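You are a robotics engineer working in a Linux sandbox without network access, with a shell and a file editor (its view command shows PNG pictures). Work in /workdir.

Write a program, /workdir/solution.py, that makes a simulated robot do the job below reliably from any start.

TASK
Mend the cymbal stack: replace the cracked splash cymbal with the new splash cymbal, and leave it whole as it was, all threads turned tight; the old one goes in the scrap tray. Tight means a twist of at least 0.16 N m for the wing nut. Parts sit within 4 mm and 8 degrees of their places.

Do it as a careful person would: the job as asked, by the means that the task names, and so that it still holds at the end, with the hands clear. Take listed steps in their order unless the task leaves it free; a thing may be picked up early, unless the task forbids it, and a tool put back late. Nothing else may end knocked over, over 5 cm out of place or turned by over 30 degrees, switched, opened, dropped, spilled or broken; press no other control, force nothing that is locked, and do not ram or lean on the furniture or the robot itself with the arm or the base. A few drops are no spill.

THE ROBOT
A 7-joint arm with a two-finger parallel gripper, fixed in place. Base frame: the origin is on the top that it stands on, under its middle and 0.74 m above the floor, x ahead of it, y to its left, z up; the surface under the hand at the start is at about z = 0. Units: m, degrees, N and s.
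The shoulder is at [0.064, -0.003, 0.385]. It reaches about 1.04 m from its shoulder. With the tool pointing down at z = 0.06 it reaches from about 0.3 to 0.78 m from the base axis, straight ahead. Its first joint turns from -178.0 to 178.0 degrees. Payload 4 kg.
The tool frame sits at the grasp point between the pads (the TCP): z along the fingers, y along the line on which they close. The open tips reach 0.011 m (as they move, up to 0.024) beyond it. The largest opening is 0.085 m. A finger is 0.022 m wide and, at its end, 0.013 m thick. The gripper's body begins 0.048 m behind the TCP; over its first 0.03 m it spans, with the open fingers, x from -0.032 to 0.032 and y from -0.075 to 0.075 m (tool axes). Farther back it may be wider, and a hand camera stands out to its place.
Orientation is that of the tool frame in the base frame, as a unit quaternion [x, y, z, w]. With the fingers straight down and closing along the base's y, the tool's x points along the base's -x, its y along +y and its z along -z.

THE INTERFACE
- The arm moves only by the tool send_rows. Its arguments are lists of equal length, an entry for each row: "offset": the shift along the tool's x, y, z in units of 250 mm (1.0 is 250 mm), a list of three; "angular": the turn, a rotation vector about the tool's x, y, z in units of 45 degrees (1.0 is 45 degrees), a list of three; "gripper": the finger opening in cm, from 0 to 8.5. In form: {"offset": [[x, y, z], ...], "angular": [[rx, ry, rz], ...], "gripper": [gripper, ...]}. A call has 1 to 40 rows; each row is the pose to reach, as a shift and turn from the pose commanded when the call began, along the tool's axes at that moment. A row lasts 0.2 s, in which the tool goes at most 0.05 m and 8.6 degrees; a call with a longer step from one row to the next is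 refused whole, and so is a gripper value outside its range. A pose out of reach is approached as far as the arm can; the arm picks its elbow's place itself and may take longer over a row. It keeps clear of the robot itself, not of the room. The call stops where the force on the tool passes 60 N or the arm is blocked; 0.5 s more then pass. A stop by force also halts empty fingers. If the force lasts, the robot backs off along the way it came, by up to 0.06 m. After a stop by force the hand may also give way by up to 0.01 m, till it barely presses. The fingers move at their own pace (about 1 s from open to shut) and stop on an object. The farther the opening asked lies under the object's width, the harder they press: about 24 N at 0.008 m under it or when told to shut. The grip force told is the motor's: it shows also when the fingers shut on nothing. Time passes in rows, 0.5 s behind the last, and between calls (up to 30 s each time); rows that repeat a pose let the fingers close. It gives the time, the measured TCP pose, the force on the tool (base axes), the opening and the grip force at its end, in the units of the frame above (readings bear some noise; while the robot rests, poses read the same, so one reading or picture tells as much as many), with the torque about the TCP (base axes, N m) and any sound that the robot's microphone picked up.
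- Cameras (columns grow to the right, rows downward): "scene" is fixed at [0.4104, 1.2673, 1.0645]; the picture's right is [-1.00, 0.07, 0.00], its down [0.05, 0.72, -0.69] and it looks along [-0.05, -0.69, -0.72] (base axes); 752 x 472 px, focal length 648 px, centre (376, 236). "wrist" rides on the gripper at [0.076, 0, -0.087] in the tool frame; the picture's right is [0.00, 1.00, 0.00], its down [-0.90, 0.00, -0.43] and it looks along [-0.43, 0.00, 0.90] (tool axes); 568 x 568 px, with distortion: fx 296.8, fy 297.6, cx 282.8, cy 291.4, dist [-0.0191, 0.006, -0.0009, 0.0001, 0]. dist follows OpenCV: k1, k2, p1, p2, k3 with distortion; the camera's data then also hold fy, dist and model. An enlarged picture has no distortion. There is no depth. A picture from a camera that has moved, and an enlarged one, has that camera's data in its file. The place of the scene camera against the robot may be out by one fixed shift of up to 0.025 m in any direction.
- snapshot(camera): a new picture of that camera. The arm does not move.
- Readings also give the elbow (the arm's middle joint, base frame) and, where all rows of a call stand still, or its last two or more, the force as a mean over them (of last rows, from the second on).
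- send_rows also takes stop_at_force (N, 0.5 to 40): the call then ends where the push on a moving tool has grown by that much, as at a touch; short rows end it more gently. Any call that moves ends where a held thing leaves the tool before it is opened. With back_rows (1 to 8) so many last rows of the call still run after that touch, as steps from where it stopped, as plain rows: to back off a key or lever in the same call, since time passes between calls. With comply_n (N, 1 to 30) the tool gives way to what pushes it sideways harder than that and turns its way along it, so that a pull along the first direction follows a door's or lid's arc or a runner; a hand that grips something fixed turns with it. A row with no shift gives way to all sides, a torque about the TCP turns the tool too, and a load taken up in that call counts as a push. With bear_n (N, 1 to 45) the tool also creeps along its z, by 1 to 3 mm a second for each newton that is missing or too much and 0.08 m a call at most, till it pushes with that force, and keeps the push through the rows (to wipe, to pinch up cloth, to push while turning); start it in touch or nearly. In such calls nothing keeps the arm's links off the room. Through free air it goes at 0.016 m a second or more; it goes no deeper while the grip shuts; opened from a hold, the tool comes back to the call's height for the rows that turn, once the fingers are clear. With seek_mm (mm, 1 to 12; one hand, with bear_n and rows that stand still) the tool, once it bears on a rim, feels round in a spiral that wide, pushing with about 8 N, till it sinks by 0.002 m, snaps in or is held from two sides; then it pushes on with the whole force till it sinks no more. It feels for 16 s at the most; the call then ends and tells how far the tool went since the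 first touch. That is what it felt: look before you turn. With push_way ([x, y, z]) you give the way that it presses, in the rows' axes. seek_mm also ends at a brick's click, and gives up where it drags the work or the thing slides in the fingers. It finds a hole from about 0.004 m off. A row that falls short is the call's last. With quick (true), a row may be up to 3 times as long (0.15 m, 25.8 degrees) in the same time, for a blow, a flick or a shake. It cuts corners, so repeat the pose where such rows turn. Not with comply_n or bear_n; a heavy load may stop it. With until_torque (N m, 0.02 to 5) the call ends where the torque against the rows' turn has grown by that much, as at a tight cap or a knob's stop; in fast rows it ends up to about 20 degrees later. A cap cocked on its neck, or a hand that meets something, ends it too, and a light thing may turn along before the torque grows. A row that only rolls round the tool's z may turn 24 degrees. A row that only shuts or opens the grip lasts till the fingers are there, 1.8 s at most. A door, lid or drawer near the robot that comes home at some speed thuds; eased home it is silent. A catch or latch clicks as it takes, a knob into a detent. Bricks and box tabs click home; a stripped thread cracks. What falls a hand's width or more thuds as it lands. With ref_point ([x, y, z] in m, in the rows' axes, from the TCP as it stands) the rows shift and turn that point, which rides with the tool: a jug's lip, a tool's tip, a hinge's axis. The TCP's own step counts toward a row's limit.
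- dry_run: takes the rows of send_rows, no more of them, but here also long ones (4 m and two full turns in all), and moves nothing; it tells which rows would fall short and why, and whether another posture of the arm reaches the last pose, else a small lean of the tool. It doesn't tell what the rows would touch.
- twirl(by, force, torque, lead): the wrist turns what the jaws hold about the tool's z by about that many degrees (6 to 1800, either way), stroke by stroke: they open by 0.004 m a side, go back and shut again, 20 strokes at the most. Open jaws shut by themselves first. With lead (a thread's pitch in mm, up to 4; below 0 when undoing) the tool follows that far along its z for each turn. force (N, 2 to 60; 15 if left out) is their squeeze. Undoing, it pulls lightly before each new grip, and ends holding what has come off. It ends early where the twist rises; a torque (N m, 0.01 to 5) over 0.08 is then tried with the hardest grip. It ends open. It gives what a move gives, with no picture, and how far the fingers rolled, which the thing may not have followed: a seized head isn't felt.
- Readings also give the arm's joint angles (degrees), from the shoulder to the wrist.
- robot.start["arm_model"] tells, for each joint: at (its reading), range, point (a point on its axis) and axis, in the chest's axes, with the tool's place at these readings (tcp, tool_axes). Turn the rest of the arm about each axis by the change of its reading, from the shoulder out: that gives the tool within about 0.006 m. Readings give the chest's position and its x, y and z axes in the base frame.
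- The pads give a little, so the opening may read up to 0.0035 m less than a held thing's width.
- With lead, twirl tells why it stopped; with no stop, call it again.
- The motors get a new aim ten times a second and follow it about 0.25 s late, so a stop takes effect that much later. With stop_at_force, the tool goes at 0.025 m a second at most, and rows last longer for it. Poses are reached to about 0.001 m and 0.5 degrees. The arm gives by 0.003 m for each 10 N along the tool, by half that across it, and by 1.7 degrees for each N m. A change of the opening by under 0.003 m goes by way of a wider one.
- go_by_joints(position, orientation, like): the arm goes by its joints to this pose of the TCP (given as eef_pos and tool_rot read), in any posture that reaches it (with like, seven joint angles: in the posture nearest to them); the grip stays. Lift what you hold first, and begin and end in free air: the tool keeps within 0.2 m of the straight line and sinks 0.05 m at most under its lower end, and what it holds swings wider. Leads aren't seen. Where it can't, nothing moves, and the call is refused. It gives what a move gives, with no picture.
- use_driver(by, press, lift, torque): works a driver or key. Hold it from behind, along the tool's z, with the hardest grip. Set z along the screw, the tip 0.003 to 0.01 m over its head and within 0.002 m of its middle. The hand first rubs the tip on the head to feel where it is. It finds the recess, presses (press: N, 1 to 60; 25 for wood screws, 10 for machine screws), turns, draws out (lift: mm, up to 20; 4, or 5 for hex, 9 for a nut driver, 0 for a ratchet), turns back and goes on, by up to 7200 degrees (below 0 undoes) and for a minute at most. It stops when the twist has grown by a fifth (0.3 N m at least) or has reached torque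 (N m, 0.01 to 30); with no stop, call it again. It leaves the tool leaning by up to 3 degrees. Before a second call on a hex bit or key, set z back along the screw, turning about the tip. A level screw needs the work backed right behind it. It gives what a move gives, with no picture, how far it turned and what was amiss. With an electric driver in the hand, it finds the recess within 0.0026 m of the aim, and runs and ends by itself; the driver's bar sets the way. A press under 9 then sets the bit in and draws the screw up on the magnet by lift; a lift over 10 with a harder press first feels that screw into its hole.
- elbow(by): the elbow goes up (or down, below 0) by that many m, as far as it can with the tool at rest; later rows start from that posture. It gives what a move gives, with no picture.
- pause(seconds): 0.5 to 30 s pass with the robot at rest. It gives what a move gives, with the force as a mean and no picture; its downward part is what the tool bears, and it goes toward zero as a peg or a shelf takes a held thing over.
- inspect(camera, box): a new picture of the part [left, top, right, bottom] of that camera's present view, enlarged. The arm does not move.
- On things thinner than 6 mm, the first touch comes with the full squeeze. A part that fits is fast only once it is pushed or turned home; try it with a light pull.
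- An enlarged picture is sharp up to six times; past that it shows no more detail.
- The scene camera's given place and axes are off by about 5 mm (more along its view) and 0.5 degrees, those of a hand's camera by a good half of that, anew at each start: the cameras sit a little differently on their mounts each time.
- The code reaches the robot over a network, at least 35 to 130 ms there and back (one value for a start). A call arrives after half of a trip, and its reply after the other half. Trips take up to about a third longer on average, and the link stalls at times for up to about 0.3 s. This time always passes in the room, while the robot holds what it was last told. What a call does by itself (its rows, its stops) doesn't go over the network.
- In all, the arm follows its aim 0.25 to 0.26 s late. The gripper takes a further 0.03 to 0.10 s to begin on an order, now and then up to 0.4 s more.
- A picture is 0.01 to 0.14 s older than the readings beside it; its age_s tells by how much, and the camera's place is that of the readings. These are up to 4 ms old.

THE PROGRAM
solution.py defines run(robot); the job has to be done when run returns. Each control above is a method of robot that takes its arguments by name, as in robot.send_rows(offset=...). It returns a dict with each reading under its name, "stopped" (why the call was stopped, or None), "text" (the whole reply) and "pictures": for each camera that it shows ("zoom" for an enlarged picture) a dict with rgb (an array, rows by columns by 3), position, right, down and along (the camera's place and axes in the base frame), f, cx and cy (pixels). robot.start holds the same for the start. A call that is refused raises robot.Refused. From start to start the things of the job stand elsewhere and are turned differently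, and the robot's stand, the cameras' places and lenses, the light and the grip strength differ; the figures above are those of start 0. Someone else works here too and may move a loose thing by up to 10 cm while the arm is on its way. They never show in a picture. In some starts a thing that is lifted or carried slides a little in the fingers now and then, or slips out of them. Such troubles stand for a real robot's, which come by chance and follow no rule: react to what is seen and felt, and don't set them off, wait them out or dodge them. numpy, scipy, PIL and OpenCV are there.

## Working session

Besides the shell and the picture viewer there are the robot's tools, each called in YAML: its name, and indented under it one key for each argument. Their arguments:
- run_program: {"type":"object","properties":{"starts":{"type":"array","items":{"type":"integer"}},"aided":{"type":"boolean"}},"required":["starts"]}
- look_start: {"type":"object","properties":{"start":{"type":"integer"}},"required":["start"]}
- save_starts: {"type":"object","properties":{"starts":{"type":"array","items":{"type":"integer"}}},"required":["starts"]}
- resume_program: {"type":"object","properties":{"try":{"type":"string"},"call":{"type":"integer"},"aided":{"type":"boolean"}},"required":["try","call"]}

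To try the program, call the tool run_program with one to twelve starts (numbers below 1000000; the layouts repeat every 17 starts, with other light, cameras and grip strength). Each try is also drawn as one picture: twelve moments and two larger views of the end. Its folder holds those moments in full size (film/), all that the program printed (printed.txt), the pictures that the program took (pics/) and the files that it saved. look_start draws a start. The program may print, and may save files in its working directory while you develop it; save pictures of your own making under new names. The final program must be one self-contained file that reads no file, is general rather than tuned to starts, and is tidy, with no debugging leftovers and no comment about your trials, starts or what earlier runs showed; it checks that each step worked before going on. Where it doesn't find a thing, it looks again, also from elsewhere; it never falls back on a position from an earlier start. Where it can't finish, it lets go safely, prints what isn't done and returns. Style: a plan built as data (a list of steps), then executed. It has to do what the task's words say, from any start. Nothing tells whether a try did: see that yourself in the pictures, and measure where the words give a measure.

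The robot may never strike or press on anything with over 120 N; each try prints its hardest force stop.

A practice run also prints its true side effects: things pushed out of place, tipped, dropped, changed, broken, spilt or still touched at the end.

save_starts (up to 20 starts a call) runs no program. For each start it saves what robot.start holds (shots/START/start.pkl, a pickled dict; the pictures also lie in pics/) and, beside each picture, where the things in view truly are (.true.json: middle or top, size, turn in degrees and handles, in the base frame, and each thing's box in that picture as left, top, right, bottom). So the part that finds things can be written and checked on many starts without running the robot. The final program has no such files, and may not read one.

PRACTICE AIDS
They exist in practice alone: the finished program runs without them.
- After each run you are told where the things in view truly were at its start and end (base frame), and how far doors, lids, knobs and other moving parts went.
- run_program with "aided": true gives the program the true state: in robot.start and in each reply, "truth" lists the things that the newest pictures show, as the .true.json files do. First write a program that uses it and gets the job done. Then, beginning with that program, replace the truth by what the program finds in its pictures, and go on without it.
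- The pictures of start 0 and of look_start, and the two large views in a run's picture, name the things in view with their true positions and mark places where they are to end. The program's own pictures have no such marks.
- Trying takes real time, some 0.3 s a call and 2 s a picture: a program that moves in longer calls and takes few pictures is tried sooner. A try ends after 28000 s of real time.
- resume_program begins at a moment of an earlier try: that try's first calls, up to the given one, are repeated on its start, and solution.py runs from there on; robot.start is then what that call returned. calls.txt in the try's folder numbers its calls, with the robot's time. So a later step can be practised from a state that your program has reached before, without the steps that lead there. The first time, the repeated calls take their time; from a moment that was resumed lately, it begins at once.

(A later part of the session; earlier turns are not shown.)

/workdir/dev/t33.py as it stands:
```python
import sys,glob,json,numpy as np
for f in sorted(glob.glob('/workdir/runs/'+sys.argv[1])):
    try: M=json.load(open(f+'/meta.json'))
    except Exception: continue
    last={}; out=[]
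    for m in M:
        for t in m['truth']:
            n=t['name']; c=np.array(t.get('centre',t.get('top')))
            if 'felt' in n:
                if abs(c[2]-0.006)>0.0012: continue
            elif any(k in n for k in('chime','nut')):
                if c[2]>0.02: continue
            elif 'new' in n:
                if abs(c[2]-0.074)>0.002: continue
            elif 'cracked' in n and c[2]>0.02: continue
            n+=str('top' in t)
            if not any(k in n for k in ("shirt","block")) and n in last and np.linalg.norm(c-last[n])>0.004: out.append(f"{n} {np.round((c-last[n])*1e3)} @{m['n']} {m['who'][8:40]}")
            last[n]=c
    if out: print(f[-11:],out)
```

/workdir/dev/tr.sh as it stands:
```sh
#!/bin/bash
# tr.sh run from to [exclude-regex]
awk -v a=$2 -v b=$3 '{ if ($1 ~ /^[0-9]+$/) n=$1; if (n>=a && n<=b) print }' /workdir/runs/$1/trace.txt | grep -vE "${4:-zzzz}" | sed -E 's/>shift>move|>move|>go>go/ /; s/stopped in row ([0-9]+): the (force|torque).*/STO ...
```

run_program:
  starts: [63,64,65,66,67,68,69,70,71,72,73,74]
  aided: true

```text
start 63: the program ran to its end; ended at 404 s after 212 calls; force stops 0; side effects: stack splash is still touched; picture: runs/031_start63/film.png
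truly, at the start (base frame, m): cymbal stand middle [0.396, 0.354, 0.075], turned -135.0 degrees; new splash cymbal middle [0.255, 0.2, 0.074], turned -112.0 degrees; cup chime middle [0.396, 0.353, 0.131], turned -135.0 degrees; cymbal felt middle [0.396, 0.353, 0.129], turned -135.0 degrees; wing nut middle [0.396, 0.354, 0.147], turned -135.0 degrees; cracked splash cymbal middle [0.396, 0.354, 0.101], turned -135.0 degrees; scrap tray top [0.664, 0.452, 0.004], turned -128.0 degrees
truly, at the end (base frame, m): cymbal stand middle [0.396, 0.354, 0.075], turned -135.0 degrees; cymbal felt middle [0.396, 0.354, 0.101], turned -135.0 degrees; new splash cymbal middle [0.393, 0.354, 0.249], turned -78.0 degrees; cymbal felt middle [0.571, 0.329, 0.006], turned 134.0 degrees; cup chime middle [0.469, 0.53, 0.01], turned -115.0 degrees; cymbal felt middle [0.471, 0.529, 0.008], turned -115.0 degrees; wing nut middle [0.571, 0.253, 0.012], turned -109.0 degrees; cracked splash cymbal middle [0.679, 0.448, 0.013], turned -115.0 degrees; scrap tray top [0.664, 0.452, 0.004], turned -128.0 degrees; cymbal holder middle [0.255, 0.2, 0.046], turned -112.0 degrees; scrap tray middle [0.664, 0.452, 0.013], turned -128.0 degrees; cymbal leaflet middle [0.387, -0.017, 0.133], turned -132.0 degrees
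put the new splash on the rod: the stand is no longer where it was
put the new splash on the rod: the stand is no longer where it was
put the new splash on the rod: the stand is no longer where it was
put the new splash on the rod: the stand is no longer where it was
put the new splash on the rod: the stand is no longer where it was
put the new splash on the rod: the stand is no longer where it was
set down what is held: no clear way for the arm
set down what is held: no clear way for the arm
set down what is held: no clear way for the arm
set down what is held: no clear way for the arm
set down what is held: no clear way for the arm
set down what is held: no clear way for the arm
put it on the rod, where there is no other room: the stand is no longer where it was
put it on the rod, where there is no other room: the new splash does not go over the rod
put it on the rod, where there is no other room: the stand is no longer where it was
put it on the rod, where there is no other room: the stand is no longer where it was
put it on the rod, where there is no other room: the stand is no longer where it was
put it on the rod, where there is no other room: the stand is no longer where it was
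Not done: put the new splash on the rod; put the middle felt back; put the chime back with the top felt; set the wing nut on the rod; start it on its thread; turn the wing nut tight; see that the stack is whole

start 64: the program ran to its end; ended at 747 s after 396 calls; force stops 0; side effects: none; picture: runs/031_start64/film.png
truly, at the start (base frame, m): cymbal stand middle [0.361, 0.389, 0.075], turned -135.0 degrees; new splash cymbal middle [0.223, 0.189, 0.074], turned -136.0 degrees; cymbal felt middle [0.361, 0.389, 0.115], turned -135.0 degrees; cup chime middle [0.361, 0.389, 0.131], turned -135.0 degrees; cymbal felt middle [0.361, 0.389, 0.129], turned -135.0 degrees; wing nut middle [0.361, 0.389, 0.147], turned -135.0 degrees; cracked splash cymbal middle [0.361, 0.389, 0.101], turned -135.0 degrees; scrap tray top [0.631, 0.504, 0.004], turned -144.0 degrees; cymbal leaflet middle [0.345, 0.008, 0.133], turned -132.0 degrees
truly, at the end (base frame, m): cymbal stand middle [0.361, 0.389, 0.075], turned -135.0 degrees; new splash cymbal middle [0.36, 0.388, 0.101], turned -100.0 degrees; cymbal felt middle [0.361, 0.389, 0.115], turned 134.0 degrees; cup chime middle [0.36, 0.388, 0.131], turned -125.0 degrees; cymbal felt middle [0.361, 0.389, 0.129], turned -123.0 degrees; wing nut middle [0.361, 0.389, 0.147], turned -71.0 degrees; cracked splash cymbal middle [0.644, 0.5, 0.013], turned -128.0 degrees; scrap tray top [0.631, 0.504, 0.004], turned -144.0 degrees; cymbal holder middle [0.223, 0.189, 0.046], turned -136.0 degrees; scrap tray middle [0.631, 0.504, 0.013], turned -144.0 degrees
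put the chime back with the top felt: the part left the fingers
Done.

start 65: the program ran to its end; ended at 684 s after 347 calls; force stops 0; side effects: none; picture: runs/031_start65/film.png
truly, at the start (base frame, m): cymbal stand middle [0.325, 0.353, 0.075], turned -135.0 degrees; new splash cymbal middle [0.218, 0.183, 0.074], turned -136.0 degrees; cymbal felt middle [0.325, 0.354, 0.115], turned -135.0 degrees; cup chime middle [0.325, 0.353, 0.131], turned -135.0 degrees; cymbal felt middle [0.325, 0.353, 0.129], turned -135.0 degrees; wing nut middle [0.325, 0.353, 0.147], turned -135.0 degrees; cracked splash cymbal middle [0.325, 0.354, 0.101], turned -135.0 degrees; scrap tray top [0.604, 0.42, 0.004], turned -133.0 degrees; cymbal leaflet middle [0.334, -0.004, 0.133], turned -134.0 degrees
truly, at the end (base frame, m): cymbal stand middle [0.325, 0.353, 0.075], turned -135.0 degrees; new splash cymbal middle [0.325, 0.354, 0.101], turned -104.0 degrees; cymbal felt middle [0.325, 0.353, 0.115], turned -74.0 degrees; cup chime middle [0.324, 0.353, 0.131], turned -136.0 degrees; cymbal felt middle [0.326, 0.353, 0.129], turned -135.0 degrees; wing nut middle [0.325, 0.353, 0.147], turned -104.0 degrees; cracked splash cymbal middle [0.616, 0.419, 0.013], turned -127.0 degrees; scrap tray top [0.604, 0.42, 0.004], turned -133.0 degrees; cymbal holder middle [0.218, 0.183, 0.046], turned -136.0 degrees; scrap tray middle [0.604, 0.42, 0.013], turned -133.0 degrees; cymbal leaflet middle [0.334, -0.004, 0.133], turned -134.0 degrees
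Done.

start 66: the program ran to its end; ended at 711 s after 362 calls; force stops 0; side effects: none; picture: runs/031_start66/film.png
truly, at the start (base frame, m): cymbal stand middle [0.361, 0.318, 0.075], turned -135.0 degrees; new splash cymbal middle [0.213, 0.187, 0.074], turned -115.0 degrees; cymbal felt middle [0.361, 0.318, 0.115], turned -135.0 degrees; cup chime middle [0.361, 0.318, 0.131], turned -135.0 degrees; cymbal felt middle [0.361, 0.318, 0.129], turned -135.0 degrees; wing nut middle [0.361, 0.318, 0.147], turned -135.0 degrees; cracked splash cymbal middle [0.361, 0.318, 0.101], turned -135.0 degrees; scrap tray top [0.622, 0.406, 0.004], turned -135.0 degrees; scrap tray middle [0.622, 0.406, 0.013], turned -135.0 degrees
truly, at the end (base frame, m): cymbal stand middle [0.36, 0.318, 0.075], turned -135.0 degrees; new splash cymbal middle [0.36, 0.318, 0.101], turned -79.0 degrees; cymbal felt middle [0.361, 0.319, 0.115], turned -122.0 degrees; cup chime middle [0.36, 0.319, 0.131], turned -132.0 degrees; cymbal felt middle [0.361, 0.318, 0.129], turned -130.0 degrees; wing nut middle [0.36, 0.318, 0.147], turned -132.0 degrees; cracked splash cymbal middle [0.632, 0.392, 0.013], turned -149.0 degrees; scrap tray top [0.622, 0.406, 0.004], turned -135.0 degrees; cymbal holder middle [0.213, 0.187, 0.046], turned -115.0 degrees; scrap tray middle [0.622, 0.406, 0.013], turned -135.0 degrees; cymbal leaflet middle [0.373, -0.018, 0.133], turned -136.0 degrees
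take off the chime with the top felt: the part left the fingers
Done.

start 67: the program ran to its end; ended at 725 s after 372 calls; force stops 0; side effects: none; picture: runs/031_start67/film.png
truly, at the start (base frame, m): cymbal stand middle [0.361, 0.318, 0.075], turned -135.0 degrees; new splash cymbal middle [0.245, 0.161, 0.074], turned -152.0 degrees; cymbal felt middle [0.361, 0.318, 0.115], turned -135.0 degrees; cup chime middle [0.361, 0.318, 0.131], turned -135.0 degrees; cymbal felt middle [0.361, 0.318, 0.129], turned -135.0 degrees; wing nut middle [0.361, 0.318, 0.147], turned -135.0 degrees; cracked splash cymbal middle [0.361, 0.318, 0.101], turned -135.0 degrees; scrap tray top [0.614, 0.414, 0.004], turned -131.0 degrees; scrap tray middle [0.614, 0.414, 0.013], turned -131.0 degrees; cymbal holder middle [0.245, 0.161, 0.046], turned -152.0 degrees; cymbal leaflet middle [0.33, -0.078, 0.133], turned -137.0 degrees
truly, at the end (base frame, m): cymbal stand middle [0.361, 0.318, 0.075], turned -135.0 degrees; new splash cymbal middle [0.36, 0.318, 0.101], turned -119.0 degrees; cymbal felt middle [0.361, 0.319, 0.115], turned -60.0 degrees; cup chime middle [0.359, 0.318, 0.131], turned -137.0 degrees; cymbal felt middle [0.36, 0.317, 0.129], turned -137.0 degrees; wing nut middle [0.361, 0.318, 0.147], turned -56.0 degrees; cracked splash cymbal middle [0.629, 0.403, 0.013], turned -148.0 degrees; scrap tray top [0.614, 0.414, 0.004], turned -131.0 degrees; cymbal holder middle [0.245, 0.161, 0.046], turned -152.0 degrees; scrap tray middle [0.614, 0.414, 0.013], turned -131.0 degrees
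Done.

start 68: the program ran to its end; ended at 711 s after 382 calls; force stops 0; side effects: none; picture: runs/031_start68/film.png
truly, at the start (base frame, m): cymbal stand middle [0.361, 0.389, 0.075], turned -135.0 degrees; new splash cymbal middle [0.248, 0.198, 0.074], turned -150.0 degrees; cup chime middle [0.361, 0.389, 0.131], turned -135.0 degrees; cymbal felt middle [0.361, 0.389, 0.129], turned -135.0 degrees; wing nut middle [0.361, 0.389, 0.147], turned -135.0 degrees; cracked splash cymbal middle [0.361, 0.389, 0.101], turned -135.0 degrees; scrap tray top [0.601, 0.491, 0.004], turned -138.0 degrees; cymbal leaflet middle [0.339, 0.0, 0.133], turned -135.0 degrees; cymbal holder middle [0.248, 0.198, 0.046], turned -150.0 degrees
truly, at the end (base frame, m): cymbal stand middle [0.361, 0.389, 0.075], turned -135.0 degrees; new splash cymbal middle [0.36, 0.388, 0.101], turned -122.0 degrees; cup chime middle [0.36, 0.39, 0.131], turned -138.0 degrees; cymbal felt middle [0.361, 0.389, 0.129], turned -133.0 degrees; wing nut middle [0.361, 0.389, 0.147], turned -100.0 degrees; cracked splash cymbal middle [0.615, 0.487, 0.013], turned -126.0 degrees; scrap tray top [0.601, 0.491, 0.004], turned -138.0 degrees; cymbal holder middle [0.248, 0.198, 0.046], turned -150.0 degrees; scrap tray middle [0.601, 0.491, 0.013], turned -138.0 degrees
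put the middle felt back: the fingers touched something on the way to the middle felt
Done.

start 69: the program ran to its end; ended at 726 s after 392 calls; force stops 0; side effects: none; picture: runs/031_start69/film.png
truly, at the start (base frame, m): cymbal stand middle [0.389, -0.36, 0.075], turned 135.0 degrees; new splash cymbal middle [0.251, -0.172, 0.074], turned 130.0 degrees; cup chime middle [0.389, -0.361, 0.131], turned 135.0 degrees; cymbal felt middle [0.389, -0.361, 0.129], turned 135.0 degrees; wing nut middle [0.389, -0.36, 0.147], turned 135.0 degrees; cracked splash cymbal middle [0.389, -0.36, 0.101], turned 135.0 degrees; scrap tray top [0.488, -0.587, 0.004], turned 135.0 degrees; cymbal holder middle [0.251, -0.172, 0.046], turned 130.0 degrees
truly, at the end (base frame, m): cymbal stand middle [0.389, -0.36, 0.075], turned 135.0 degrees; new splash cymbal middle [0.388, -0.361, 0.101], turned 151.0 degrees; cup chime middle [0.39, -0.359, 0.131], turned 152.0 degrees; cymbal felt middle [0.389, -0.36, 0.129], turned 152.0 degrees; wing nut middle [0.389, -0.36, 0.147], turned -165.0 degrees; cracked splash cymbal middle [0.486, -0.604, 0.013], turned 162.0 degrees; scrap tray top [0.488, -0.587, 0.004], turned 135.0 degrees; cymbal holder middle [0.251, -0.172, 0.046], turned 130.0 degrees; scrap tray middle [0.488, -0.587, 0.013], turned 135.0 degrees; cymbal leaflet middle [0.018, -0.349, 0.133], turned 133.0 degrees
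Done.

start 70: the program ran to its end; ended at 722 s after 381 calls; force stops 0; side effects: none; picture: runs/031_start70/film.png
truly, at the start (base frame, m): cymbal stand middle [0.361, 0.389, 0.075], turned -135.0 degrees; new splash cymbal middle [0.221, 0.231, 0.074], turned -126.0 degrees; cup chime middle [0.361, 0.389, 0.131], turned -135.0 degrees; cymbal felt middle [0.361, 0.389, 0.129], turned -135.0 degrees; wing nut middle [0.361, 0.389, 0.147], turned -135.0 degrees; cracked splash cymbal middle [0.361, 0.389, 0.101], turned -135.0 degrees; scrap tray top [0.633, 0.469, 0.004], turned -138.0 degrees; cymbal holder middle [0.221, 0.231, 0.046], turned -126.0 degrees
truly, at the end (base frame, m): cymbal stand middle [0.361, 0.389, 0.075], turned -135.0 degrees; new splash cymbal middle [0.36, 0.388, 0.101], turned -90.0 degrees; cup chime middle [0.36, 0.389, 0.131], turned -139.0 degrees; cymbal felt middle [0.361, 0.389, 0.129], turned -139.0 degrees; wing nut middle [0.361, 0.389, 0.147], turned -148.0 degrees; cracked splash cymbal middle [0.644, 0.467, 0.013], turned -127.0 degrees; scrap tray top [0.633, 0.469, 0.004], turned -138.0 degrees; cymbal holder middle [0.221, 0.231, 0.046], turned -126.0 degrees; cymbal leaflet middle [0.365, 0.054, 0.133], turned -137.0 degrees; scrap tray middle [0.633, 0.469, 0.013], turned -138.0 degrees
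Done.

start 71: the program ran to its end; ended at 954 s after 349 calls; force stops 0; side effects: none; picture: runs/031_start71/film.png
truly, at the start (base frame, m): cymbal stand middle [0.361, 0.389, 0.075], turned -135.0 degrees; new splash cymbal middle [0.265, 0.222, 0.074], turned -124.0 degrees; cymbal felt middle [0.361, 0.389, 0.115], turned -135.0 degrees; cup chime middle [0.361, 0.389, 0.131], turned -135.0 degrees; cymbal felt middle [0.361, 0.389, 0.129], turned -135.0 degrees; wing nut middle [0.361, 0.389, 0.147], turned -135.0 degrees; cracked splash cymbal middle [0.361, 0.389, 0.101], turned -135.0 degrees; scrap tray top [0.632, 0.5, 0.004], turned -145.0 degrees; cymbal leaflet middle [0.353, 0.014, 0.133], turned -135.0 degrees
truly, at the end (base frame, m): cymbal stand middle [0.36, 0.388, 0.075], turned -135.0 degrees; new splash cymbal middle [0.361, 0.388, 0.101], turned -85.0 degrees; cymbal felt middle [0.361, 0.388, 0.115], turned -35.0 degrees; cup chime middle [0.359, 0.388, 0.131], turned -132.0 degrees; cymbal felt middle [0.361, 0.388, 0.129], turned -131.0 degrees; wing nut middle [0.571, 0.276, 0.01], turned -165.0 degrees; cracked splash cymbal middle [0.65, 0.497, 0.013], turned -127.0 degrees; scrap tray top [0.632, 0.5, 0.004], turned -145.0 degrees; cymbal leaflet middle [0.353, 0.014, 0.133], turned -135.0 degrees; cymbal holder middle [0.265, 0.222, 0.046], turned -123.0 degrees; scrap tray middle [0.632, 0.5, 0.013], turned -145.0 degrees
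unscrew the wing nut and set it down: the part left the fingers
take off the middle felt: the middle felt did not come down on the table
put the chime back with the top felt: the part left the fingers
set the wing nut on the rod: the wing nut is not to be seen
set the wing nut on the rod: the wing nut is not to be seen
set the wing nut on the rod: the wing nut is not to be seen
set the wing nut on the rod: the wing nut is not to be seen
set the wing nut on the rod: the wing nut is not to be seen
set the wing nut on the rod: the wing nut is not to be seen
Not done: set the wing nut on the rod; start it on its thread; turn the wing nut tight; see that the stack is whole

start 72: the program ran to its end; ended at 689 s after 357 calls; force stops 0; side effects: none; picture: runs/031_start72/film.png
truly, at the start (base frame, m): cymbal stand middle [0.361, 0.389, 0.075], turned -135.0 degrees; new splash cymbal middle [0.185, 0.302, 0.074], turned -139.0 degrees; cup chime middle [0.361, 0.389, 0.131], turned -135.0 degrees; cymbal felt middle [0.361, 0.389, 0.129], turned -135.0 degrees; wing nut middle [0.361, 0.389, 0.147], turned -135.0 degrees; cracked splash cymbal middle [0.361, 0.389, 0.101], turned -135.0 degrees; scrap tray top [0.631, 0.48, 0.004], turned -135.0 degrees; cymbal leaflet middle [0.373, 0.043, 0.133], turned -131.0 degrees; scrap tray middle [0.631, 0.48, 0.013], turned -135.0 degrees; cymbal holder middle [0.185, 0.302, 0.046], turned -139.0 degrees
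truly, at the end (base frame, m): cymbal stand middle [0.36, 0.389, 0.075], turned -135.0 degrees; new splash cymbal middle [0.361, 0.39, 0.101], turned -114.0 degrees; cup chime middle [0.359, 0.39, 0.131], turned -130.0 degrees; cymbal felt middle [0.361, 0.389, 0.129], turned -130.0 degrees; wing nut middle [0.36, 0.389, 0.147], turned -147.0 degrees; cracked splash cymbal middle [0.648, 0.475, 0.013], turned -117.0 degrees; scrap tray top [0.631, 0.48, 0.004], turned -135.0 degrees; cymbal holder middle [0.185, 0.302, 0.046], turned -139.0 degrees; scrap tray middle [0.631, 0.48, 0.013], turned -135.0 degrees; cymbal leaflet middle [0.373, 0.043, 0.133], turned -131.0 degrees
take off the middle felt: the middle felt did not come down on the table
put the cracked splash in the scrap tray: the cracked splash may no longer be where it was
Done.

start 73: the program ran to its end; ended at 684 s after 344 calls; force stops 0; side effects: none; picture: runs/031_start73/film.png
truly, at the start (base frame, m): cymbal stand middle [0.396, 0.353, 0.075], turned -135.0 degrees; new splash cymbal middle [0.297, 0.186, 0.074], turned -153.0 degrees; cup chime middle [0.396, 0.353, 0.131], turned -135.0 degrees; cymbal felt middle [0.396, 0.353, 0.129], turned -135.0 degrees; wing nut middle [0.396, 0.353, 0.147], turned -135.0 degrees; cracked splash cymbal middle [0.396, 0.353, 0.101], turned -135.0 degrees; scrap tray top [0.63, 0.449, 0.004], turned -135.0 degrees; cymbal holder middle [0.297, 0.186, 0.046], turned -153.0 degrees
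truly, at the end (base frame, m): cymbal stand middle [0.396, 0.354, 0.075], turned -135.0 degrees; new splash cymbal middle [0.396, 0.353, 0.101], turned -119.0 degrees; cup chime middle [0.395, 0.353, 0.131], turned -136.0 degrees; cymbal felt middle [0.396, 0.353, 0.129], turned -136.0 degrees; wing nut middle [0.396, 0.354, 0.147], turned -73.0 degrees; cracked splash cymbal middle [0.647, 0.444, 0.013], turned -115.0 degrees; scrap tray top [0.63, 0.449, 0.004], turned -135.0 degrees; cymbal holder middle [0.297, 0.186, 0.046], turned -153.0 degrees; scrap tray middle [0.63, 0.449, 0.013], turned -135.0 degrees
Done.

start 74: the program ran to its end; ended at 685 s after 346 calls; force stops 0; side effects: none; picture: runs/031_start74/film.png
truly, at the start (base frame, m): cymbal stand middle [0.389, -0.36, 0.075], turned 135.0 degrees; new splash cymbal middle [0.211, -0.232, 0.074], turned 107.0 degrees; cup chime middle [0.389, -0.361, 0.131], turned 135.0 degrees; cymbal felt middle [0.389, -0.361, 0.129], turned 135.0 degrees; wing nut middle [0.389, -0.36, 0.147], turned 135.0 degrees; cracked splash cymbal middle [0.389, -0.36, 0.101], turned 135.0 degrees; scrap tray top [0.488, -0.587, 0.004], turned 135.0 degrees
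truly, at the end (base frame, m): cymbal stand middle [0.389, -0.361, 0.075], turned 135.0 degrees; new splash cymbal middle [0.389, -0.36, 0.101], turned 136.0 degrees; cup chime middle [0.389, -0.36, 0.131], turned 150.0 degrees; cymbal felt middle [0.389, -0.361, 0.129], turned 151.0 degrees; wing nut middle [0.389, -0.361, 0.147], turned -161.0 degrees; cracked splash cymbal middle [0.488, -0.603, 0.013], turned 162.0 degrees; scrap tray top [0.488, -0.587, 0.004], turned 135.0 degrees; cymbal holder middle [0.21, -0.232, 0.046], turned 107.0 degrees; scrap tray middle [0.488, -0.587, 0.013], turned 135.0 degrees
Done.
```

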